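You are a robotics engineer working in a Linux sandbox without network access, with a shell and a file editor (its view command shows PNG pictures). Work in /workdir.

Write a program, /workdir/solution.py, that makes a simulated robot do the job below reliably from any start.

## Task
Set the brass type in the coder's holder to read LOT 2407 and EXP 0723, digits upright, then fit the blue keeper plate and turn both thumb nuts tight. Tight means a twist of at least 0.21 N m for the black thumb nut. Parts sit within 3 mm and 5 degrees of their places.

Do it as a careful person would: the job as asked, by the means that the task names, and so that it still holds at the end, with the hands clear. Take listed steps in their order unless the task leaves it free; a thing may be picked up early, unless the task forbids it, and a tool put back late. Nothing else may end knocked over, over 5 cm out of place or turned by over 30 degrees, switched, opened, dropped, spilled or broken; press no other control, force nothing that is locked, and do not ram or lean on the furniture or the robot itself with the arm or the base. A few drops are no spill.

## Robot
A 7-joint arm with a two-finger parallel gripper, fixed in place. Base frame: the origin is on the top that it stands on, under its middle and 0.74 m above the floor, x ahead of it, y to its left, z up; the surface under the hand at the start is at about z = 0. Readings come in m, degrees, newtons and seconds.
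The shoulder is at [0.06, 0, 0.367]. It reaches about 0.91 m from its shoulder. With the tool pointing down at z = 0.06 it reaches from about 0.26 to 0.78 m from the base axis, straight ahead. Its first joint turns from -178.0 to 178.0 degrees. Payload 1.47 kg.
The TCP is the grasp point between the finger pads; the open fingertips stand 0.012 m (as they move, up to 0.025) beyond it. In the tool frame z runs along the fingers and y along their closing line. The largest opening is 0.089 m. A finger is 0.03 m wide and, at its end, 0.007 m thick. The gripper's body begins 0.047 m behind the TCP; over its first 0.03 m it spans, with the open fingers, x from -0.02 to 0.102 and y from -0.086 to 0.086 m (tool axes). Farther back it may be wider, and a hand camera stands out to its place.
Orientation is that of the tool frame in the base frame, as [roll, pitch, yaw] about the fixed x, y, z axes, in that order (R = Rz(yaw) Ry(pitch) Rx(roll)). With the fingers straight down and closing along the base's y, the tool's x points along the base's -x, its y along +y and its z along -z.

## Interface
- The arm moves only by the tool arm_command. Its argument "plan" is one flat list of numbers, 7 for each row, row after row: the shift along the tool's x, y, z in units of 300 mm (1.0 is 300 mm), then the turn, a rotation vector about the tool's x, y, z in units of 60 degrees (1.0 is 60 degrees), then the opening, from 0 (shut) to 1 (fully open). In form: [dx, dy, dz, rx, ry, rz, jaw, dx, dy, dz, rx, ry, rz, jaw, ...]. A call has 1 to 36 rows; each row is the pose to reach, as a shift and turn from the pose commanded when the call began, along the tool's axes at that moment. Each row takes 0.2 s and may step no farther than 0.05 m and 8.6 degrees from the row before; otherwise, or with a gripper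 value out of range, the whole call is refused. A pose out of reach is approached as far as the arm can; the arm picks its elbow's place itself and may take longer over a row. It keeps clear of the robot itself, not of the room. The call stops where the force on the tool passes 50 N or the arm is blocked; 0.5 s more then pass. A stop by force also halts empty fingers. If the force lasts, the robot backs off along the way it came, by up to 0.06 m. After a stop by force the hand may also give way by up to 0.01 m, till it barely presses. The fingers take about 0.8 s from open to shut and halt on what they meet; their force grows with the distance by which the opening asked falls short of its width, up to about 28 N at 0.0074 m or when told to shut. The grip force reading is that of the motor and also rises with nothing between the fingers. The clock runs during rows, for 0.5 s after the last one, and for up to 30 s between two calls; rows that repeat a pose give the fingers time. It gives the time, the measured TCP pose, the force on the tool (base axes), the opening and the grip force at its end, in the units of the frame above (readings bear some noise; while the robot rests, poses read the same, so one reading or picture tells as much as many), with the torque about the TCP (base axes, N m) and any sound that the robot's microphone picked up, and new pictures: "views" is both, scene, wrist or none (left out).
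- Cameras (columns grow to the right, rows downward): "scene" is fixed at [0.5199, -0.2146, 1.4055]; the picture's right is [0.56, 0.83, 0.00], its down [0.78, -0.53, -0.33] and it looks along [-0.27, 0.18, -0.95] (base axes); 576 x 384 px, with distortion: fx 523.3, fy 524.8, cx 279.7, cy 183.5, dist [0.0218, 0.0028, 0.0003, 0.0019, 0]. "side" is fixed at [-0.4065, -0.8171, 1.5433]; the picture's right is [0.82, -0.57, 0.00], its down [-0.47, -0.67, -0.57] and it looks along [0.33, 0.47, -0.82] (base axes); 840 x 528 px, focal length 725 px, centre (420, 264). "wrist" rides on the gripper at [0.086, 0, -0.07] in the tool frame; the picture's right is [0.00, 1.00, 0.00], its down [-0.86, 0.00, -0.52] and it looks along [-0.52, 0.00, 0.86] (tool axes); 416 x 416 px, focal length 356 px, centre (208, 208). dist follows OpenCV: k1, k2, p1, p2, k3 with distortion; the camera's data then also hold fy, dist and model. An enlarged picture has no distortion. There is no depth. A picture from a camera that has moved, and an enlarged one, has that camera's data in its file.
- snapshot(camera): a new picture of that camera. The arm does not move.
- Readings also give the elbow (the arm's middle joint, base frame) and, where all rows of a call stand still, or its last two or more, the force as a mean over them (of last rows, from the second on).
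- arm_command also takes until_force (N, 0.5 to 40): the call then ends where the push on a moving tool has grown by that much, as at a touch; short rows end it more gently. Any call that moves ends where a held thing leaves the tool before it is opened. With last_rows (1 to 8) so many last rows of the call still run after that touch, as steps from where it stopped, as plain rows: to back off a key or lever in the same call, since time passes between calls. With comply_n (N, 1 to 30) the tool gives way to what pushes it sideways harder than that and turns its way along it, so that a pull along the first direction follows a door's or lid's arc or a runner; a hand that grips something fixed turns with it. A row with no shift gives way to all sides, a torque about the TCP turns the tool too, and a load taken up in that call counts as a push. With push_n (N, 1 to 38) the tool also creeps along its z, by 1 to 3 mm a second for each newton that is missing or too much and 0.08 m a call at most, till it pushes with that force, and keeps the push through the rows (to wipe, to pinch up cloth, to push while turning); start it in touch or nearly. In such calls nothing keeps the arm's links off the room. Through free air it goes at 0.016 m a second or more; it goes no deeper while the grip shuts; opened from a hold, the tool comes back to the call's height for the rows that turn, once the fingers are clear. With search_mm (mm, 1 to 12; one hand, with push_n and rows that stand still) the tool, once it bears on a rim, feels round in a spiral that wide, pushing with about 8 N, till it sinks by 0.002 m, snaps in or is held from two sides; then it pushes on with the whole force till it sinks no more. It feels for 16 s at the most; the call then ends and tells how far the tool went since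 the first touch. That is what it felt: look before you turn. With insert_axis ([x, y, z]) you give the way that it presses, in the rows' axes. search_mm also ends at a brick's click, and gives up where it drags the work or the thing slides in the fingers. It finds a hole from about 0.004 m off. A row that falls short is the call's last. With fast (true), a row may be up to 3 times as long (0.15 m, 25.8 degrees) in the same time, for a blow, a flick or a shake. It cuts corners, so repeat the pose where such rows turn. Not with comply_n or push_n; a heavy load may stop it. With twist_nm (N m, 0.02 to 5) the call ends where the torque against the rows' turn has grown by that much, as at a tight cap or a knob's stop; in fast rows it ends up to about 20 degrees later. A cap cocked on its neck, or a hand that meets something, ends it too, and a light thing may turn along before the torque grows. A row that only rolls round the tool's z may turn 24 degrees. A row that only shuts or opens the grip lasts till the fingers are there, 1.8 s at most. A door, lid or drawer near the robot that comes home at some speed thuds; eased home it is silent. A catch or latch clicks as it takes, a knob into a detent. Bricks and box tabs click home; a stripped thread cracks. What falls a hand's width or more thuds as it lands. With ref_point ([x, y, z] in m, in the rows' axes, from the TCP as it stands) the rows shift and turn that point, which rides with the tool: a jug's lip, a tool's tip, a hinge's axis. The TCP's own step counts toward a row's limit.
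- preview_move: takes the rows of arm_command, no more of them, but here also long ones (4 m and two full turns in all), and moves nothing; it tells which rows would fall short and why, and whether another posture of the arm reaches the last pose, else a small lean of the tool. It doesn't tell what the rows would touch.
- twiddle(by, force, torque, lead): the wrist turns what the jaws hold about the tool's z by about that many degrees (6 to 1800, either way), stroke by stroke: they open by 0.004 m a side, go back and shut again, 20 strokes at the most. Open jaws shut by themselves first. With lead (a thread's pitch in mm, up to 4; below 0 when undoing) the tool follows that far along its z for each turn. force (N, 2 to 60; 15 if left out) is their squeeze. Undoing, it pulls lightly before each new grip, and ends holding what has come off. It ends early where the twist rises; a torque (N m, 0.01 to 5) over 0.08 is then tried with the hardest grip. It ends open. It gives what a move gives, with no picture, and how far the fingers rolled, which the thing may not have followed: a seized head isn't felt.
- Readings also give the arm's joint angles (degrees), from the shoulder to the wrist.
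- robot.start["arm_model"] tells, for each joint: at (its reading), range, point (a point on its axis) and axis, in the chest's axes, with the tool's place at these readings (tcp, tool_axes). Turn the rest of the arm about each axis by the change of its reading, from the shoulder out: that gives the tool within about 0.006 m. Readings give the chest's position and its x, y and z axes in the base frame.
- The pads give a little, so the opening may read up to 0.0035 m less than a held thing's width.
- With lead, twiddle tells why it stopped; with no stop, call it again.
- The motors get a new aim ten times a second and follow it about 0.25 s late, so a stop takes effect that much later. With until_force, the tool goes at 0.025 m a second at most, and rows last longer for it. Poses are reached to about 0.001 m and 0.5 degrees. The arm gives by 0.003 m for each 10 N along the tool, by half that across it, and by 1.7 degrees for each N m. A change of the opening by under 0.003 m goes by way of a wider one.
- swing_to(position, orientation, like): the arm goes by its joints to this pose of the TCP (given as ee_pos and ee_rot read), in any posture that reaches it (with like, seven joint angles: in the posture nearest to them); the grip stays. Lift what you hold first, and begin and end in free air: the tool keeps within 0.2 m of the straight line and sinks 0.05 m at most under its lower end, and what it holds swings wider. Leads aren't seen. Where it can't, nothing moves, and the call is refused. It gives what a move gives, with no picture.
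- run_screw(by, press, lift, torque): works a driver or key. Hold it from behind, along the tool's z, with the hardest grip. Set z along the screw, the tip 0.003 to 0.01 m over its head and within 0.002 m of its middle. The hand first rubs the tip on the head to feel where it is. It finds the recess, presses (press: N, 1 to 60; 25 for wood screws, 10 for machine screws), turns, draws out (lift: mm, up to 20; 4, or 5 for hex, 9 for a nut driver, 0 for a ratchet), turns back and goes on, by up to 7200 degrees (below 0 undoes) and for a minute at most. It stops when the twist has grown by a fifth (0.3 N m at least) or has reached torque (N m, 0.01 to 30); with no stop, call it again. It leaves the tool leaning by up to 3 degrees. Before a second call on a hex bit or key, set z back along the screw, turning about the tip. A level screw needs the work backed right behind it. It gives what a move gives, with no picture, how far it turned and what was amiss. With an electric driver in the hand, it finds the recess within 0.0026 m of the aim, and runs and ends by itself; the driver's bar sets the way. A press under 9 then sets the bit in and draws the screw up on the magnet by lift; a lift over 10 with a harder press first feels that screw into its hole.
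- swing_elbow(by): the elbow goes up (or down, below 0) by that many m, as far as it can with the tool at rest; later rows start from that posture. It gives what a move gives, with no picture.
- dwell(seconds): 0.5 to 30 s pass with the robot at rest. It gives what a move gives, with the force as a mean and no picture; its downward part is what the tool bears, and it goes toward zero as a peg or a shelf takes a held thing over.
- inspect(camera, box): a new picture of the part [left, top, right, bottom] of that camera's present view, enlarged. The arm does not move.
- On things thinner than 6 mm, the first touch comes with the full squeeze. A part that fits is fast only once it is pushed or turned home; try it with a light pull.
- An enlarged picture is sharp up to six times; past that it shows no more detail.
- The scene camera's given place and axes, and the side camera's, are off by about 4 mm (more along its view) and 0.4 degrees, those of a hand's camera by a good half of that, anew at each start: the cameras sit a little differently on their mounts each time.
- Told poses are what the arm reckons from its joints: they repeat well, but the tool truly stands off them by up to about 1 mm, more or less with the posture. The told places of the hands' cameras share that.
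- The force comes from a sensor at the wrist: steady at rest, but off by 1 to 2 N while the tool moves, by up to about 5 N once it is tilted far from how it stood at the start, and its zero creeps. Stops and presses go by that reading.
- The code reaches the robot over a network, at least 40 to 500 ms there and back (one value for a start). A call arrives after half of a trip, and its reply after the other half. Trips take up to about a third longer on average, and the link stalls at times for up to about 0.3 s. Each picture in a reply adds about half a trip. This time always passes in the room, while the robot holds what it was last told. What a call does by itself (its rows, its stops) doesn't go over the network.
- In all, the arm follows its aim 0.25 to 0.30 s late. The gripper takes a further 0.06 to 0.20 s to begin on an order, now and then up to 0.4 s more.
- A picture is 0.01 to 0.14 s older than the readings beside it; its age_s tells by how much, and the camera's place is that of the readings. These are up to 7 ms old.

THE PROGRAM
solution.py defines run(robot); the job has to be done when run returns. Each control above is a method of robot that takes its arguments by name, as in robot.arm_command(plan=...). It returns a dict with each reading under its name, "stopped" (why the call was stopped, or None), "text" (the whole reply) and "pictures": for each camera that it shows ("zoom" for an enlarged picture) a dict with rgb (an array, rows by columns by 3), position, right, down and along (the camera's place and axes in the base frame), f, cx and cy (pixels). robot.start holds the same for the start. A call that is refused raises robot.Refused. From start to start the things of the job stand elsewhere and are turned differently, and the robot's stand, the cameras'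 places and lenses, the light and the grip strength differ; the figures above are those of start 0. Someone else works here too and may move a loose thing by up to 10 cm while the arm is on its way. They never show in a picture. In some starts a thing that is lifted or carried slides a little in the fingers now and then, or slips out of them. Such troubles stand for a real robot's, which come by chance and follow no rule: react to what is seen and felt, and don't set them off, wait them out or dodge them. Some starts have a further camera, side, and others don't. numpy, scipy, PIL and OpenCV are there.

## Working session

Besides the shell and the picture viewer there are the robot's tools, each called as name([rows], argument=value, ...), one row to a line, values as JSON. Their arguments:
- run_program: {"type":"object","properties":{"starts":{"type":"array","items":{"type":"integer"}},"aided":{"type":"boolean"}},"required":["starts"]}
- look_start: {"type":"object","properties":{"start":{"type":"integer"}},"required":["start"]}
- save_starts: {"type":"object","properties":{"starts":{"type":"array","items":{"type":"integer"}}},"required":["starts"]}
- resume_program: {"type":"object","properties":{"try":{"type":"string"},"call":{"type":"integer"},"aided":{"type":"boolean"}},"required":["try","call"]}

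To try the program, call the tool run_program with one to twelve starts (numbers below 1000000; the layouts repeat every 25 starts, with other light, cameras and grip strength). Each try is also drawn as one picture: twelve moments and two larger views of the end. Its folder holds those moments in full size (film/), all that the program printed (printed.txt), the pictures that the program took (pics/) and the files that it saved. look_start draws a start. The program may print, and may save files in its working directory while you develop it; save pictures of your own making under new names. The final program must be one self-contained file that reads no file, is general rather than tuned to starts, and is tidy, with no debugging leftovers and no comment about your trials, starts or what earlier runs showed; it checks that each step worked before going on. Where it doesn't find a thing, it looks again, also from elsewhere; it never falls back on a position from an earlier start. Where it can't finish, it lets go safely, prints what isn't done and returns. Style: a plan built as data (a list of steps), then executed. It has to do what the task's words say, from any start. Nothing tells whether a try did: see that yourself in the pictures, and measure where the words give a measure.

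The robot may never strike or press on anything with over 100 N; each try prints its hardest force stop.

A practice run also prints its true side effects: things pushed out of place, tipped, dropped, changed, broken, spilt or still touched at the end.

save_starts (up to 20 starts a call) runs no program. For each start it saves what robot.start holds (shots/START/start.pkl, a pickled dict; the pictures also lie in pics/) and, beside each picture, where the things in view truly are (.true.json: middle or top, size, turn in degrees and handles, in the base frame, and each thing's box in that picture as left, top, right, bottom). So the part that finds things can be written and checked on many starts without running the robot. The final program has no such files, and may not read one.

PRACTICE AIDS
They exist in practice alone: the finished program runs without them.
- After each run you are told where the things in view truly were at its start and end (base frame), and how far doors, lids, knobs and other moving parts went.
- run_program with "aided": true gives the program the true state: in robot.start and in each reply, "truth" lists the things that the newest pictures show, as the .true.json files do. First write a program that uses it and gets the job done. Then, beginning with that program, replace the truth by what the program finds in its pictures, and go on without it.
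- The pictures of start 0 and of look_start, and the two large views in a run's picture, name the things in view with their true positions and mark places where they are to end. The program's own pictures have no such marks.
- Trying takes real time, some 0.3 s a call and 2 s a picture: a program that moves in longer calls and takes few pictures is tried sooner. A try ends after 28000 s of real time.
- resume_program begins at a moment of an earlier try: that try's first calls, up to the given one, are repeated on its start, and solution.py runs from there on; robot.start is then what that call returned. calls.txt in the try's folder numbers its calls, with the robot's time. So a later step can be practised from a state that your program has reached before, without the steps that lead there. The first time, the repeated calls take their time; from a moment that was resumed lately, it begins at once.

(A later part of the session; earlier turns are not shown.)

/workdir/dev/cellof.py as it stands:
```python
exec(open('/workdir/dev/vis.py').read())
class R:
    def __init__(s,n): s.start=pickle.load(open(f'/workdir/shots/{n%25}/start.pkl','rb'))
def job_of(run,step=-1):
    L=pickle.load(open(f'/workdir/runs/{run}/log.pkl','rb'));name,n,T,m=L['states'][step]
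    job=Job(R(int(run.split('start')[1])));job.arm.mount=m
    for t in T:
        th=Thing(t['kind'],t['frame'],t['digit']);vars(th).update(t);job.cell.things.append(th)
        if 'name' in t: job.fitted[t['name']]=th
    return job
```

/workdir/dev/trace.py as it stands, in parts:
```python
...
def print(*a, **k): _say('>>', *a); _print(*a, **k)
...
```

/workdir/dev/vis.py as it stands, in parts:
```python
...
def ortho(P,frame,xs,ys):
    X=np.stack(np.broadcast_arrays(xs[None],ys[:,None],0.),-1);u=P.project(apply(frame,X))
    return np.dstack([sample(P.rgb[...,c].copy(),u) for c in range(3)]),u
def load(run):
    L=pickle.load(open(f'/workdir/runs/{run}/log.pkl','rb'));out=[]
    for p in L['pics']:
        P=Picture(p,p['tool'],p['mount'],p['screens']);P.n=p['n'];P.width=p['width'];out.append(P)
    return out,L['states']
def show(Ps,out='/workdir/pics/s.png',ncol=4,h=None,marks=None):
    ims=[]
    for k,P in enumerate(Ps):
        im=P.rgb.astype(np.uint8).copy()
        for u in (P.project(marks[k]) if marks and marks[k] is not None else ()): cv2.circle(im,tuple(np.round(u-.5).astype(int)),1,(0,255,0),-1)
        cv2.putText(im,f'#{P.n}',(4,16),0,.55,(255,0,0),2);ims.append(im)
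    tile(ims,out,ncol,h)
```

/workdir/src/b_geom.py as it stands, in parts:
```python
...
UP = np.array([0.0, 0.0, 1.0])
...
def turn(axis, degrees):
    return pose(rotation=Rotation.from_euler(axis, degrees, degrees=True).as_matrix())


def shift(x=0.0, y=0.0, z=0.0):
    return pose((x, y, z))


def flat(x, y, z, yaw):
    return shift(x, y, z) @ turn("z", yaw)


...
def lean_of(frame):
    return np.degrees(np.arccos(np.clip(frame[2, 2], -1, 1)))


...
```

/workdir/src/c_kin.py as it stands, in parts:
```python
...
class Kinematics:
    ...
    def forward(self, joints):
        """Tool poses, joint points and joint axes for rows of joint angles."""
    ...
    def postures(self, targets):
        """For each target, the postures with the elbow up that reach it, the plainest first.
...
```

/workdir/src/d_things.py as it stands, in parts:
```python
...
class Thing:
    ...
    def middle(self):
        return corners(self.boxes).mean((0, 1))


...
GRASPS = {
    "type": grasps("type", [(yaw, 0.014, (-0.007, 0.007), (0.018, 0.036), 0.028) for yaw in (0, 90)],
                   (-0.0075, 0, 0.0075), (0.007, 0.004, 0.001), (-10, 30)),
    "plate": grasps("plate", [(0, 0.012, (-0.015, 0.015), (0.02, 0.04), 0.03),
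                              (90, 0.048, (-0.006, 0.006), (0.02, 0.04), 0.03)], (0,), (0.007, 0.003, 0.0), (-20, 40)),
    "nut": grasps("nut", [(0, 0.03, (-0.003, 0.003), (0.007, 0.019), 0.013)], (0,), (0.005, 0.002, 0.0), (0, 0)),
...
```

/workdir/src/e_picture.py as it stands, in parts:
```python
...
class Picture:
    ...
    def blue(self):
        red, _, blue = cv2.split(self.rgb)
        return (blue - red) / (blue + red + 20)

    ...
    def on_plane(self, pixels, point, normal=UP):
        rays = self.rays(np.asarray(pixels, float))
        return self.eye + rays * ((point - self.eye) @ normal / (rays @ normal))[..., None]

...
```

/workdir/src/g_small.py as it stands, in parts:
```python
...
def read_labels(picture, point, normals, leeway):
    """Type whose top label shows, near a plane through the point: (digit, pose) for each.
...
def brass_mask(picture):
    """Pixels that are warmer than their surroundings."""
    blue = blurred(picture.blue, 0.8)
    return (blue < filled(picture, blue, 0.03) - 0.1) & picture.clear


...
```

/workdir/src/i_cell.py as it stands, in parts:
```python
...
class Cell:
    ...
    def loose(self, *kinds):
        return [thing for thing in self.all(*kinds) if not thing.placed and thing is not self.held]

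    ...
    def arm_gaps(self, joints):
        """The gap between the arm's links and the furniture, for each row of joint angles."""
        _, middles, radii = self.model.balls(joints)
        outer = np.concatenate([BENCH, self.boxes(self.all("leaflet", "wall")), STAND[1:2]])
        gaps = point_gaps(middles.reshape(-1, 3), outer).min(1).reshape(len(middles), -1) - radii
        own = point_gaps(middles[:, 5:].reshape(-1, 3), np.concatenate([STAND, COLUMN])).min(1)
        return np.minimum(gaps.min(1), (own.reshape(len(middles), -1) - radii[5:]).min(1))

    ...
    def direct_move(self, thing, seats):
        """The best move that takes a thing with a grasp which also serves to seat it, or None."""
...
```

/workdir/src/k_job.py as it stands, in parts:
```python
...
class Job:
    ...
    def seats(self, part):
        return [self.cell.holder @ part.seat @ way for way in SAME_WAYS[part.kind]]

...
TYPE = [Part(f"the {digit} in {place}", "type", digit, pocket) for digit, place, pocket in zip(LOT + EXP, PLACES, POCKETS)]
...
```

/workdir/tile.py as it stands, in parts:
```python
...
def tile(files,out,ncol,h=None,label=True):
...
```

resume_program(try="018_start10", call=332)

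```text
start 10: the program ran to its end; ended at 627 s after 13 calls; force stops 1, the hardest at 50 N; side effects: cd nut0 is still touched; picture: runs/020_start10/film.png
truly, at the start (base frame, m): brass number zero middle [0.258, 0.275, 0.018], turned 155.0 degrees; brass number zero middle [0.49, 0.042, 0.018], turned 161.0 degrees; brass number two middle [0.378, 0.187, 0.018], turned -75.0 degrees; brass number two middle [0.03, 0.273, 0.018], turned -163.0 degrees; brass number three middle [0.462, 0.109, 0.018], turned -140.0 degrees; brass number four middle [0.245, 0.37, 0.018], turned -55.0 degrees; brass number seven middle [0.326, 0.248, 0.018], turned 157.0 degrees; brass number seven middle [0.304, 0.353, 0.018], turned 158.0 degrees; blue keeper plate middle [0.675, -0.13, 0.02], turned -175.0 degrees; black thumb nut middle [0.324, -0.166, 0.01], turned -148.0 degrees; black thumb nut middle [0.469, -0.312, 0.01], turned -153.0 degrees; leaflet middle [0.553, 0.22, 0.133], turned -43.0 degrees; brass number five middle [0.239, 0.154, 0.022], turned -44.0 degrees; brass number six middle [0.206, 0.114, 0.022], turned -39.0 degrees; brass number one middle [0.237, 0.223, 0.022], turned -35.0 degrees; brass number eight middle [0.171, 0.143, 0.022], turned -41.0 degrees
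truly, at the end (base frame, m): brass number zero middle [0.335, 0.02, 0.032], turned -45.0 degrees; brass number zero middle [0.395, 0.029, 0.032], turned -45.0 degrees; brass number two middle [0.369, 0.054, 0.032], turned -45.0 degrees; brass number two middle [0.361, -0.006, 0.032], turned -45.0 degrees; brass number three middle [0.373, -0.018, 0.032], turned -45.0 degrees; brass number four middle [0.382, 0.041, 0.032], turned -45.0 degrees; brass number seven middle [0.407, 0.015, 0.032], turned -45.0 degrees; brass number seven middle [0.348, 0.007, 0.032], turned -45.0 degrees; blue keeper plate middle [0.371, 0.017, 0.05], turned 135.0 degrees; black thumb nut middle [0.32, 0.069, 0.051], turned -107.0 degrees; black thumb nut middle [0.469, -0.312, 0.01], turned -153.0 degrees; brass number five middle [0.239, 0.154, 0.022], turned -44.0 degrees; brass number six middle [0.206, 0.114, 0.022], turned -39.0 degrees; brass number eight middle [0.171, 0.143, 0.022], turned -41.0 degrees; brass number one middle [0.237, 0.223, 0.022], turned -35.0 degrees; blue type tray middle [0.186, 0.198, 0.007], turned -40.0 degrees
start [ 14   4   1 168   2   7  18] [321.4  67.4  78.1] y-5.1 l179.6
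tw [ 55   4 -35 168  18   8  67] [-1.4  1.3  2.9] [-0.2, 0.6, 0.1]  0.0453 240.0
 back [ 33   4 -16 168   8   8 -46] [-1.2  0.9  2.3]
 roll [ 36   4 -18 168  10   9 -23] [-0.6  1.4  2.2] [0.7, 1.4, 0.0] 
 roll [ 38   4 -20 168  12   8  -1] [-0.8  1.1  2.1] [2.9, 1.5, 0.0] 
 roll [ 42   4 -23 168  13   8  23] [-0.7  1.   2. ] [0.5, 0.5, -0.3] 
 roll [ 45   4 -26 168  16   8  45] [-0.8  0.9  2. ] [0.6, 0.6, -0.3] 
 roll [ 48   4 -29 168  18   8  67] [-0.7  0.5  2. ] [-0.5, 0.3, 0.9] 
 back [ 29   4 -12 169   6   8 -44] [-0.9  0.3  2.5]
tw [ 72   6 -49 167  28  11 147] [-0.7  1.4  2.5] [-0.8, 0.8, 0.0] the force on the tool passed its limit at 50 N (th 0.0288 379.0
time_s: 626.3
ee_pos: [0.3207, 0.0688, 0.0806]
ee_rot: [179.8, -0.9, -151.8]
ft_force: [-0.8, 0.8, 0.0]
torque: [-0.11, 0.02, 0.0]
gripper_width: 0.0288
grip_force: 23.8
joint angles: [71.5, 6.5, -48.9, 166.9, 27.6, 10.8, 147.4]
elbow: [0.1191, 0.052, 0.6541]
chest position: [-0.0001, 0.0001, 0.3672]
chest axes: [[1.0, 0.0, 0.0], [0.0, 1.0, 0.0], [0.0, 0.0, 1.0]]
stops so far: 1, the hardest at 50 N
stopped: the force on the tool passed its limit at 50 N (the readings are from after the stop); the commanded pose is now the measured one
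fingers rolled: 379.0
strokes: 3
end; real 57 cpu 1 pics 0
```

```bash
cd /workdir
cat > /tmp/a.py <<'E'
exec(open('/workdir/dev/cellof.py').read())
job=job_of('018_start4');c=job.cell;M=c.model
def J(q):
    t,p,a=M.forward(q);return np.concatenate([np.cross(a,t[:,None,:3,3]-p),0.3*a],axis=2)[0].T
def desc(q):
    j=J(q);P=np.linalg.pinv(j);s=np.linalg.svd(j)[1][-1]
    return f"{q.round().astype(int).tolist()[:6]} s{s*1e3:.0f} z{np.degrees(np.abs(P[:6,2]).max()*.01):.1f} xy{np.degrees(np.abs(P[:6,:2]).max()*.01):.1f} roll{np.abs(P[:6,5]).max()*.3:.2f} g{c.arm_gaps(q)[0]*1e3:.0f}"
for r in (.15,.17,.19,.216,.247,.27,.3,.35,.6,.7,.75):
  for z in (.05,):
    T=flat(.06+r,0,z,90)@turn('x',180);P=M.postures([T])[0]
    print(r,z);[print('     ',desc(q)) for q in P if q[2]>-1 and (r<.3 or abs(q[2])<5)]
E
python3 -W ignore /tmp/a.py; grep -c . runs/018_start8/trace.txt; python3 - <<'E'
exec(open('/workdir/dev/vis.py').read())
P,S=load('018_start4');H=S[1][2][0]['frame'];I=[]
for i,p in enumerate(P):
    if p.focal>700:
        c=p.on_plane(p.size/2,.04*UP)
        if np.linalg.norm(c[:2]-(.27,.045))<.04: I.append(p)
P,S=load('018_start8')
I+=[p for p in P if p.focal>700 and min(np.linalg.norm(p.on_plane(p.size/2,.018*UP)[:2]-x) for x in ((.333,.107),(.486,.178)))<.02]
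show(I[:8],h=300)
E
```

```text
0.15 0.05
      [-18, 14, -1, 166, -140, 0] s26 z7.6 xy3.6 roll0.35 g28
      [18, 14, 1, 166, 140, 0] s26 z7.6 xy3.6 roll0.34 g28
      [-92, 21, 56, 175, -111, 18] s46 z6.7 xy3.1 roll0.21 g23
0.17 0.05
      [8, 16, 8, 162, 140, -3] s26 z8.3 xy3.7 roll0.44 g48
      [-55, 14, 28, 170, -111, 7] s30 z7.0 xy4.3 roll0.17 g48
0.19 0.05
      [1, 18, 13, 158, 140, -6] s29 z7.7 xy3.2 roll0.47 g68
0.216 0.05
      [-9, 11, 20, 175, 34, -7] s27 z4.5 xy4.4 roll0.42 g4
      [-6, 21, 18, 153, 140, -10] s35 z5.9 xy2.8 roll0.44 g94
0.247 0.05
      [0, 12, 0, 171, 0, -3] s39 z3.6 xy2.4 roll0.45 g49
      [-12, 24, 23, 146, 140, -14] s45 z4.1 xy2.6 roll0.40 g124
      [-29, 27, 44, 153, 110, -20] s31 z5.4 xy2.5 roll0.24 g74
0.27 0.05
      [0, 13, 0, 167, 0, 0] s43 z3.2 xy2.3 roll0.46 g72
      [-34, 17, 19, 161, -62, 6] s28 z8.1 xy2.9 roll0.20 g98
      [-15, 27, 25, 141, 140, -17] s53 z3.2 xy2.3 roll0.38 g134
      [-35, 33, 48, 147, 110, -25] s43 z3.6 xy2.5 roll0.21 g97
0.3 0.05
      [0, 16, 0, 161, 0, 3] s51 z2.8 xy2.0 roll0.42 g102
0.35 0.05
      [0, 20, 0, 152, 0, 8] s67 z2.3 xy1.9 roll0.35 g97
0.6 0.05
      [0, 49, 0, 94, 0, 37] s105 z1.3 xy3.0 roll0.24 g-60
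0.7 0.05
      [0, 70, 0, 52, 0, 57] s50 z1.3 xy7.0 roll0.18 g-60
0.75 0.05
28
```

View /workdir/pics/s.png

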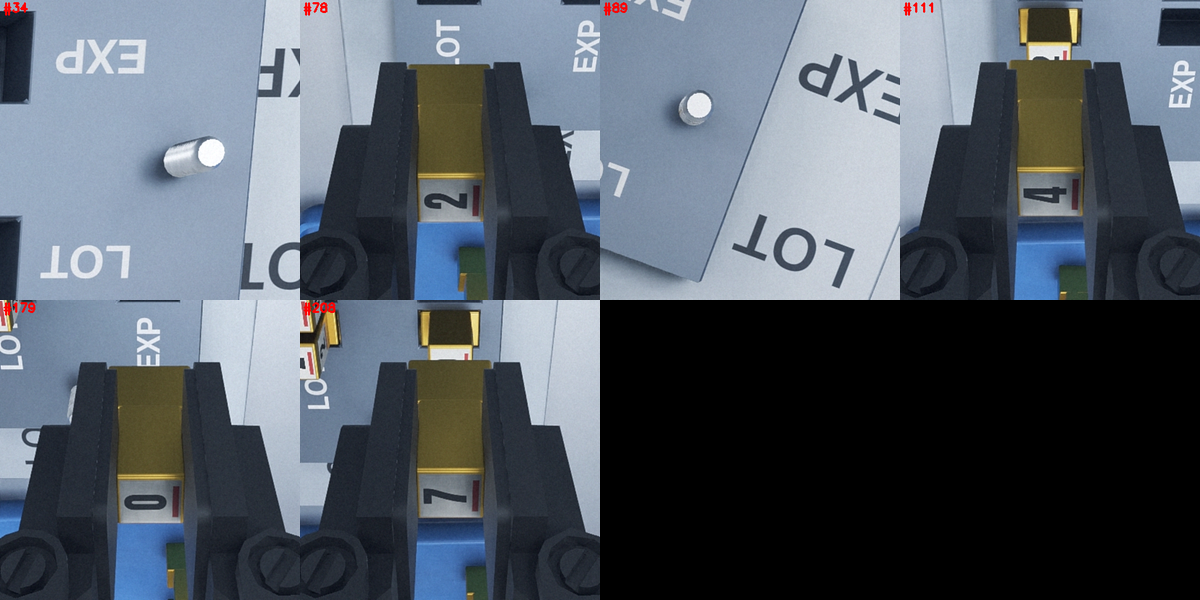

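```bash
cd /workdir && cat > /tmp/a.py <<'E'
exec(open('/workdir/dev/cellof.py').read())
P,S=load('018_start2');ims=[]
for n in (194,197,203):
    p=[p for p in P if p.n==n][0];c=p.on_plane(p.size/2,.01*UP)
    for z in (.036,.017):
        for d,F in read_labels(p,np.append(c[:2],z),[UP],(.003,.003,.01,6,6,10)): print(n,z,d,F[:3,3],lean_of(F).round(1))
    d,F=read_labels(p,np.append(c[:2],.03),[UP],(.003,.003,.02,6,6,10))[0];L=F@shift(z=.036)
    ims.append(np.nan_to_num(ortho(p,L,np.arange(-.012,.012,.0001),np.arange(.014,-.034,-.0001))[0]).astype(np.uint8))
    print([round(np.percentile(p.blue[brass_mask(p)],k),2) for k in (5,25,50,75)],np.median(p.blue))
P,S=load('018_start16')
for n in (168,175,216):
    p=[p for p in P if p.n==n][0];print([round(np.percentile(p.blue[brass_mask(p)],k),2) for k in (5,25,50,75)],np.median(p.blue))
P,S=load('018_start4')
for p in P[14:40]:
    if p.focal>700 and brass_mask(p).any(): print(p.n,[round(float(np.percentile(p.blue[brass_mask(p)],k)),2) for k in (5,25,50,75)],np.median(p.blue).round(2),end=' | ')
tile(ims,'pics/s.png',3,None)
import cProfile,pstats
job=job_of('018_start8',1);c=job.cell;print({k:len(v) for k,v in GRASPS.items()})
for part in TYPE[:4]+TYPE[-1:]:
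    for t in c.loose('type'):
        if t.digit==part.digit:
            t0=time.time();m=c.direct_move(t,job.seats(part));print(part.name,t.middle[:2],bool(m),round(time.time()-t0,1))
E
timeout 500 python3 -W ignore /tmp/a.py
```

```text
194 0.036 7 [ 0.7013  0.0369 -0.0175] 5.6
194 0.017 7 [ 0.701   0.0383 -0.0197] 4.0
[np.float32(-0.31), np.float32(-0.29), np.float32(-0.28), np.float32(-0.22)] 0.0626703
197 0.017 7 [ 0.6977  0.0372 -0.0192] 9.6
[np.float32(-0.46), np.float32(-0.37), np.float32(-0.35), np.float32(-0.19)] 0.115264796
203 0.017 7 [ 0.6985  0.0399 -0.0216] 5.9
[np.float32(-0.28), np.float32(-0.25), np.float32(-0.22), np.float32(-0.11)] 0.04136253
[np.float32(-0.38), np.float32(-0.36), np.float32(-0.35), np.float32(-0.28)] 0.08923077
[np.float32(-0.41), np.float32(-0.4), np.float32(-0.39), np.float32(-0.37)] 0.07185629
[np.float32(-0.43), np.float32(-0.35), np.float32(-0.34), np.float32(-0.08)] 0.06990881
31 [0.07, 0.07, 0.08, 0.08] 0.08 | 34 [0.02, 0.04, 0.05, 0.05] 0.11 | 35 [-0.41, -0.26, -0.23, -0.14] 0.05 | 38 [-0.39, -0.01, 0.1, 0.18] 0.35 | 39 [-0.25, 0.05, 0.16, 0.34] 0.35 | 40 [-0.43, -0.2, -0.18, 0.32] 0.05 | 43 [-0.24, 0.04, 0.27, 0.3] 0.29 | 44 [-0.34, -0.05, 0.03, 0.1] 0.27 | 45 [-0.35, -0.06, 0.03, 0.18] 0.27 | 46 [-0.26, 0.02, 0.06, 0.29] 0.3 | 47 [-0.52, -0.37, -0.34, -0.24] 0.06 | 50 [-0.44, -0.23, -0.2, -0.14] 0.04 | 51 [-0.42, -0.35, -0.34, -0.26] 0.07 | 67 [-0.28, 0.06, 0.13, 0.32] 0.37 | 77 [0.03, 0.11, 0.12, 0.13] 0.14 | 78 [-0.32, -0.29, -0.27, 0.02] 0.13 | 85 [-0.38, -0.18, -0.12, 0.02] 0.12 | {'type': 752, 'plate': 108, 'nut': 87}
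the 2 in place 1 of LOT [ 0.3807 -0.1727] True 0.0
the 2 in place 1 of LOT [0.407  0.1925] True 0.0
the 4 in place 2 of LOT [0.2166 0.1847] True 0.0
the 0 in place 3 of LOT [ 0.1984 -0.0616] False 0.1
the 0 in place 3 of LOT [0.2156 0.2787] True 0.0
the 7 in place 4 of LOT [ 0.4057 -0.0763] True 0.0
the 3 in place 4 of EXP [ 0.3073 -0.0003] True 0.0
```

View /workdir/pics/s.png

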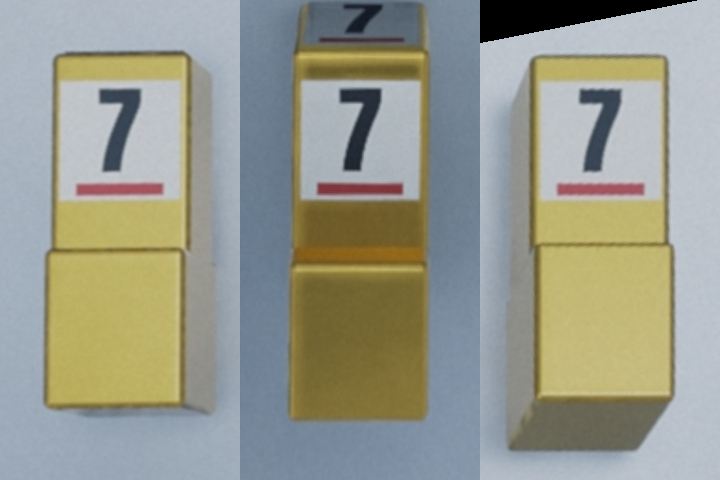

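```bash
cd /workdir && ls && wc -l src/*.py && cat dev/build.sh && cat dev/ed.py
```

```text
dev
k0.py
mont.py
pics
runs
shots
solution.py
src
start0
tile.py
   17 src/a_head.py
  137 src/b_geom.py
  111 src/c_kin.py
   84 src/d_things.py
  171 src/e_picture.py
   75 src/f_patterns.py
  172 src/g_small.py
   84 src/h_arm.py
  249 src/i_cell.py
  248 src/j_eyes.py
  312 src/k_job.py
 1660 total
cd /workdir; cat src/*.py > solution.py; for f in "$@"; do cat dev/$f.py >> solution.py; done; python3 -W ignore -c "exec(open('solution.py').read())" && wc -l solution.py
import re
def sub(f,a,b,n=1):
    f='/workdir/src/'+f;s=open(f).read()
    assert s.count(a)>=1,(f,a[:60])
    assert n!=1 or s.count(a)==1,('many',f,a[:60])
    open(f,'w').write(s.replace(a,b))
def between(f,a,b,new):
    "replace from the start of a up to (not including) b"
    f='/workdir/src/'+f;s=open(f).read();i=s.index(a);j=s.index(b,i+1) if b else len(s)
    open(f,'w').write(s[:i]+new+s[j:])
```

```bash
cd /workdir && cat src/a_head.py src/b_geom.py src/c_kin.py src/d_things.py
```

```text
"""Set the type in the carton coder, fit the keeper plate and tighten both thumb nuts.

Everything is found with the wrist camera. Lengths are in metres, angles in degrees,
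and poses are 4 x 4 matrices in the base frame.
"""
import contextlib
import copy
import itertools
from collections import namedtuple
from functools import cached_property

import cv2
import numpy as np
from scipy import ndimage
from scipy.optimize import least_squares
from scipy.spatial.transform import Rotation


# ------------------------------------------------------------------ geometry

UP = np.array([0.0, 0.0, 1.0])
NOTHING = np.zeros((0, 4, 4))


def pose(position=(0, 0, 0), rotation=np.eye(3)):
    result = np.eye(4)
    result[:3, :3], result[:3, 3] = rotation, position
    return result


def turn(axis, degrees):
    return pose(rotation=Rotation.from_euler(axis, degrees, degrees=True).as_matrix())


def shift(x=0.0, y=0.0, z=0.0):
    return pose((x, y, z))


def flat(x, y, z, yaw):
    return shift(x, y, z) @ turn("z", yaw)


def nudge(values):
    """A pose from a shift and a rotation vector in radians."""
    return pose(values[:3], Rotation.from_rotvec(values[3:6]).as_matrix())


def inverse(frame):
    return np.linalg.inv(frame)


def apply(frame, points):
    return np.asarray(points) @ frame[:3, :3].T + frame[:3, 3]


def unit(vectors):
    return vectors / np.maximum(np.linalg.norm(vectors, axis=-1, keepdims=True), 1e-12)


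def yaw_of(frame):
    return np.degrees(np.arctan2(frame[1, 0], frame[0, 0]))


def lean_of(frame):
    return np.degrees(np.arccos(np.clip(frame[2, 2], -1, 1)))


def wrap(degrees):
    return (degrees + 180) % 360 - 180


def apart(a, b):
    """Level distance between two poses."""
    return np.linalg.norm(a[:2, 3] - b[:2, 3])


def difference(a, b):
    """Distance and angle between two poses."""
    step = inverse(a) @ b
    return np.linalg.norm(step[:3, 3]), np.degrees(Rotation.from_matrix(step[:3, :3]).magnitude())


def nudge_toward(frame, other, length):
    """A pose shifted by a length toward another."""
    return pose(length * unit(other[:3, 3] - frame[:3, 3])) @ frame


def box(x, y, z, frame=np.eye(4)):
    """A box from its spans in a frame: its pose, with the half sizes in the last row."""
    spans = np.array([x, y, z], float)
    result = frame @ pose(spans.mean(1))
    result[3, :3] = np.abs(spans[:, 1] - spans[:, 0]) / 2
    return result


def moved(frame, boxes):
    result = np.array(boxes, float)
    result[..., :3, :] = frame[:3, :3] @ result[..., :3, :]
    result[..., :3, 3] += frame[:3, 3]
    return result


def post(radius, z, x=0.0, y=0.0):
    """An upright cylinder, as four crossed boxes."""
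    return [box((-0.96 * radius, 0.96 * radius), (-0.4 * radius, 0.4 * radius), z, flat(x, y, 0, yaw))
            for yaw in (0, 45, 90, 135)]


def corners(boxes):
    signs = np.array(list(itertools.product((-1, 1), repeat=3)))
    local = signs * boxes[..., None, 3, :3]
    return local @ np.swapaxes(boxes[..., :3, :3], -1, -2) + boxes[..., None, :3, 3]


def point_gaps(points, boxes):
    """Distance of every point from every box."""
    local = np.einsum("pbi,bij->pbj", points[:, None] - boxes[:, :3, 3], boxes[:, :3, :3])
    return np.linalg.norm(np.maximum(np.abs(local) - boxes[:, 3, :3], 0), axis=-1)


def box_gaps(first, second, enough=0.05):
    """The gap from each of the first boxes to the second set, by separating axes; below 0 they overlap."""
    result = np.full(len(first), enough)
    reach = np.linalg.norm(first[:, 3, :3], axis=1)
    i, j = np.nonzero(point_gaps(first[:, :3, 3], second) - reach[:, None] < enough)
    a, b = first[i], second[j]
    along_a, along_b = np.swapaxes(a[:, :3, :3], 1, 2), np.swapaxes(b[:, :3, :3], 1, 2)
    crossed = np.cross(along_a[:, :, None], along_b[:, None]).reshape(-1, 9, 3)
    axes = unit(np.concatenate([along_a, along_b, crossed], axis=1))
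    gaps = np.abs(np.einsum("nki,ni->nk", axes, a[:, :3, 3] - b[:, :3, 3]))
    for part in (a, b):
        gaps -= np.einsum("nkj,nj->nk", np.abs(axes @ part[:, :3, :3]), part[:, 3, :3])
    gaps[np.linalg.norm(axes, axis=2) < 0.5] = -np.inf
    np.minimum.at(result, i, gaps.max(1))
    return result


def box_gap(first, second, enough=0.05):
    return box_gaps(first, second, enough).min()


def ray_depths(origin, rays, boxes):
    """How far each ray goes, in its own lengths, till it meets one of the boxes."""
    start = np.einsum("bi,bij->bj", origin - boxes[:, :3, 3], boxes[:, :3, :3])[:, None]
    slowness = 1 / (rays @ boxes[:, :3, :3] + 1e-12)
    middle, spread = -start * slowness, boxes[:, None, 3, :3] * np.abs(slowness)
    enter, leave = (middle - spread).max(2), (middle + spread).min(2)
    return np.where((enter < leave) & (enter > 0), enter, np.inf).min(0, initial=np.inf)


def grown(boxes, by):
    result = np.array(boxes, float)
    result[..., 3, :3] += by
    return result

# ------------------------------------------------------------------ the robot's shape

FULL_OPENING = 0.089
FINGER_HALF_WIDTH = 0.015
STAND = np.array([box((-0.142, 0.142), (-0.137, 0.217), (0.068, 0.101)),
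                  box((-0.135, -0.07), (0.135, 0.2), (0.1, 1.4))] + post(0.117, (0.0, 0.07)))
COLUMN = np.array(post(0.065, (0.1, 0.42), x=0.06))


def fingertip(opening):
    """How far the fingertips stand beyond the TCP; the fingers swing on 55 mm links."""
    return np.sqrt(0.055 ** 2 - (opening / 2 - 0.009) ** 2) - 0.0301


def hand_boxes(opening):
    """The gripper and its camera in the tool frame; the first two boxes are the fingertips."""
    tip, half, wide = fingertip(opening), opening / 2, FINGER_HALF_WIDTH
    sides = [((-wide, wide), (half, half + 0.0068), (tip - 0.018, tip)),
             ((-wide, wide), (half, half + 0.012), (tip - 0.04, tip - 0.018)),
             ((-0.017, 0.017), (half, half + 0.024), (tip - 0.055, tip - 0.037)),
             ((-0.017, 0.017), (0.0, 0.053 + 0.38 * opening), (-0.1, tip - 0.054))]
    fingers = [box(x, np.multiply(y, side), z) for x, y, z in sides for side in (-1, 1)]
    return np.array(fingers + [box((-0.024, 0.024), (-0.052, 0.052), (-0.09, -0.05)),
                               box((-0.04, 0.04), (-0.058, 0.058), (-0.175, -0.085)),
                               box((-0.058, -0.03), (-0.02, 0.02), (-0.125, -0.082)),
                               box((0.03, 0.1), (-0.006, 0.006), (-0.125, -0.08)),
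                               box((0.072, 0.11), (-0.015, 0.015), (-0.102, -0.06))])


class Kinematics:
    """The arm's joints, from the model that the robot gives at the start."""

    def __init__(self, start):
        model, chest = start["arm_model"], np.array(start["chest position"])
        self.points = np.array(model["point"]) + chest
        self.axes = unit(np.array(model["axis"]))
        self.given = np.array(model["at"])
        self.low, self.high = np.array(model["range"]).T
        self.tool = pose(np.array(model["tcp"]) + chest,
                         Rotation.from_matrix(np.array(model["tool_axes"]).T).as_matrix())
        self.crosses = np.cross(np.eye(3)[None], self.axes[:, None])
        self.hub, self.shoulder = self.points[0, :2], self.points[1]

    def forward(self, joints):
        """Tool poses, joint points and joint axes for rows of joint angles."""
        angles = np.radians(np.atleast_2d(joints) - self.given)[..., None, None]
        frame = np.tile(np.eye(4), (len(angles), 1, 1))
        step, points, axes = frame.copy(), [], []
        for i, cross in enumerate(self.crosses):
            points.append(frame[:, :3, :3] @ self.points[i] + frame[:, :3, 3])
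            axes.append(frame[:, :3, :3] @ self.axes[i])
            step[:, :3, :3] = np.eye(3) + np.sin(angles[:, i]) * cross + (1 - np.cos(angles[:, i])) * (cross @ cross)
            step[:, :3, 3] = self.points[i] - step[:, :3, :3] @ self.points[i]
            frame = frame @ step
        return frame @ self.tool, np.stack(points, 1), np.stack(axes, 1)

    def solve(self, targets, seeds, rounds=15, stiff=None):
        """Joint angles for the targets near the seeds, and which of them are good.

        stiff names, for each seed, a joint that is to move as little as it can.
        """
        joints = np.array(seeds, float)
        give = np.ones_like(joints)
        if stiff is not None:
            give[np.arange(len(joints)), stiff] = 0.002
        for _ in range(rounds):
            tools, points, axes = self.forward(joints)
            twist = Rotation.from_matrix(targets[..., :3, :3] @ np.swapaxes(tools[:, :3, :3], 1, 2)).as_rotvec()
            error = np.hstack([targets[..., :3, 3] - tools[:, :3, 3], 0.3 * twist])
            slopes = np.concatenate([np.cross(axes, tools[:, None, :3, 3] - points), 0.3 * axes], axis=2)
            eased = slopes * give[..., None]
            normal = np.swapaxes(slopes, 1, 2) @ eased + (2e-5 + 0.05 * (error ** 2).sum(1))[:, None, None] * np.eye(6)
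            step = (eased @ np.linalg.solve(normal, error[..., None]))[..., 0]
            joints += np.degrees(step / np.maximum(1, np.abs(step).max(1, keepdims=True) / 0.4))
            joints[:, 1::2] = np.clip(joints[:, 1::2], [self.low[1] + 4, 32, self.low[5] + 8], self.high[1::2] - 5)
        joints[:, ::2] = wrap(joints[:, ::2])
        inside = (joints[:, ::2] > self.low[::2] + 5) & (joints[:, ::2] < self.high[::2] - 5)
        return joints, (np.linalg.norm(error, axis=1) < 3e-4) & inside.all(1)

    def postures(self, targets):
        """For each target, the postures with the elbow up that reach it, the plainest first.

        Close to its own base the arm can only work with the wrist turned aside or over.
        """
        targets = np.asarray(targets)
        shapes = [(2, [0, 15, swivel, 120, 0, 40, 0]) for swivel in (0, 20, -20)]
        shapes += [(4, [0, 20, -side * swivel, 150, -side * wrist, -15, 0])
                   for swivel, wrist in ((40, 140), (20, 110)) for side in (1, -1)]
        stiff, seeds = (np.array(part * len(targets)) for part in zip(*shapes))
        seeds, goals = seeds.astype(float), np.repeat(targets, len(shapes), axis=0)
        wrists = goals[:, :2, 3] - 0.2 * goals[:, :2, 2] - self.hub
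        seeds[:, 0] = np.degrees(np.arctan2(wrists[:, 1], wrists[:, 0])) - 0.7 * seeds[:, 2]
        roll = np.swapaxes(self.forward(seeds)[0][:, :3, :3], 1, 2) @ goals[:, :3, :3]
        seeds[:, 6] = np.degrees(np.arctan2(roll[:, 1, 0] - roll[:, 0, 1], roll[:, 0, 0] + roll[:, 1, 1]))
        joints, good = self.solve(goals, seeds, 25, stiff)
        good &= (np.abs(joints[:, 0]) < 135) & (np.abs(joints[:, 2]) < 115) & (joints[:, 1] > -40)
        good &= (stiff == 2) | (np.linalg.norm(wrists, axis=1) < 0.3)
        return [group[ok] for group, ok in zip(joints.reshape(len(targets), -1, 7), good.reshape(len(targets), -1))]

    def balls(self, joints):
        """Tool poses, and balls (middles, radii) round the elbow, the forearm and the wrist."""
        tools, points, axes = self.forward(joints)
        elbow, wrist, across, hand = points[:, 3], points[:, 5], axes[:, 5], tools[:, :3, 2]
        flange = tools[:, :3, 3] - 0.15 * hand
        middles = [points[:, 2] - 0.13 * axes[:, 2], points[:, 2], elbow, wrist - 0.27 * axes[:, 4],
                   wrist - 0.18 * axes[:, 4] - 0.02 * across, wrist - 0.08 * axes[:, 4] - 0.065 * across, wrist - 0.05 * across,
                   wrist, flange - 0.1 * hand, flange - 0.05 * hand]
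        radii = np.array([0.07, 0.085, 0.115, 0.085, 0.065, 0.06, 0.06, 0.06, 0.06, 0.052])
        return tools, np.stack(middles, 1), radii


# ------------------------------------------------------------------ the things of the job
# Each thing's frame lies in the middle of its underside, with x along the text.

WORK_RADIUS = 1.05
BLOCK_TOP, POCKET_FLOOR, POCKET_PITCH, ROW_OFFSET = 0.030, 0.014, 0.018, 0.024
STUD_OFFSET, STUD_TOP, THREAD_PITCH_MM = 0.072, 0.0445, 1.25
TYPE_HEIGHT, PLATE_THICKNESS, NUT_HEIGHT = 0.036, 0.006, 0.020
SHEET = turn("x", 63)
POCKETS = [shift((place - 1.5) * POCKET_PITCH, side * ROW_OFFSET, POCKET_FLOOR)
           for side in (1, -1) for place in range(4)]
BENCH = np.array([box((-2, 2), (-2, 2), (-0.5, 0))])

SHAPES = {
    "type": [box((-0.007, 0.007), (-0.01, 0.01), (0, 0.016)),
             box((-0.007, 0.007), (-0.007, 0.007), (0.016, TYPE_HEIGHT))],
    "nut": post(0.015, (0.006, NUT_HEIGHT)) + post(0.009, (0, 0.006)),
    "plate": [box((-0.088, 0.088), (-0.04, 0.04), (0, PLATE_THICKNESS)),
              box((-0.024, 0.024), (-0.006, 0.006), (PLATE_THICKNESS, 0.04))],
    "holder": [box((-0.14, 0.14), (-0.065, 0.065), (0, 0.006)), box((-0.09, 0.09), (-0.042, 0.042), (0, BLOCK_TOP))]
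    + [box((-0.004, 0.004), (-0.004, 0.004), (0, STUD_TOP), shift(x)) for x in (-STUD_OFFSET, STUD_OFFSET)]
    + [box((-0.006, 0.006), (-0.006, 0.006), (0, 0.012), shift(x, y)) for x in (-0.13, 0.13) for y in (-0.055, 0.055)],
    "tray": [box((-0.108, 0.108), (-0.088, 0.088), (0, 0.004))]
    + [box((-0.108, 0.108), (0.081, 0.088), (0, 0.014), turn("z", yaw)) for yaw in (0, 180)]
    + [box((0.101, 0.108), (-0.088, 0.088), (0, 0.014), turn("z", yaw)) for yaw in (0, 180)],
    "leaflet": [box((-0.213, 0.213), (0, 0.313), (-0.12, 0.002), SHEET)],
    "wall": [box((-2, 2), (0.385, 0.7), (0, 2))],
    "clutter": [box((-0.022, 0.022), (-0.022, 0.022), (0, TYPE_HEIGHT))],
}
BASE_BOXES = {"holder": 2, "tray": 1, "plate": 1}
RESTS = {"type": [np.eye(4), turn("y", 90), turn("x", 96)], "nut": [np.eye(4), turn("x", 180), turn("y", 90)]}
SAME_WAYS = {"type": [np.eye(4)], "plate": [np.eye(4), turn("z", 180)],
             "nut": [turn("z", yaw) for yaw in range(0, 360, 20)]}


class Thing:
    def __init__(self, kind, frame, digit=None):
        self.kind, self.frame, self.digit = kind, frame, digit
        self.placed = False

    @property
    def boxes(self):
        return moved(self.frame, SHAPES[self.kind])

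    @property
    def ways(self):
        """The poses in which the thing would lie just as it does."""
        return [self.frame @ way for way in SAME_WAYS[self.kind]]

    @property
    def middle(self):
        return corners(self.boxes).mean((0, 1))


Grasp = namedtuple("Grasp", "tool width final cost")


def grasps(kind, faces, acrosses, depths, final_tilts):
    """Ways to pinch a thing, best first. Only those marked final may put it into its place.

    Each pair of faces is given by its yaw, its distance, its spans and the height to aim at.
    """
    result = []
    sides = (0, 180) if len(SAME_WAYS[kind]) == 1 else (0,)
    for (yaw, width, x, z, height), side, tilt, across, depth in itertools.product(
            faces, sides, range(-140, 141, 10), acrosses, depths):
        face = turn("z", yaw + side)
        tool = face @ shift(z=height) @ turn("x", 180) @ turn("y", tilt) @ shift(-across, 0, depth - fingertip(width))
        points = [(a, 0, b) for a in np.linspace(*x, 9) for b in np.linspace(*z, 9)]
        local = apply(inverse(tool) @ face, points)
        covered = np.mean((np.abs(local[:, 0]) < FINGER_HALF_WIDTH) & (local[:, 2] < fingertip(width)))
        final = yaw == 0 and final_tilts[0] <= tilt <= final_tilts[1]
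        if covered >= 0.4 and box_gap(moved(tool, hand_boxes(width + 0.003)), np.array(SHAPES[kind])) > 0.001:
            result.append(Grasp(tool, width, final, abs(tilt) / 40 + (tilt < 0) / 4 + abs(yaw) / 200 - covered))
    return sorted(result, key=lambda grasp: grasp.cost)


GRASPS = {
    "type": grasps("type", [(yaw, 0.014, (-0.007, 0.007), (0.018, 0.036), 0.028) for yaw in (0, 90)],
                   (-0.0075, 0, 0.0075), (0.007, 0.004, 0.001), (-10, 30)),
    "plate": grasps("plate", [(0, 0.012, (-0.015, 0.015), (0.02, 0.04), 0.03),
                              (90, 0.048, (-0.006, 0.006), (0.02, 0.04), 0.03)], (0,), (0.007, 0.003, 0.0), (-20, 40)),
    "nut": grasps("nut", [(0, 0.03, (-0.003, 0.003), (0.007, 0.019), 0.013)], (0,), (0.005, 0.002, 0.0), (0, 0)),
}
```

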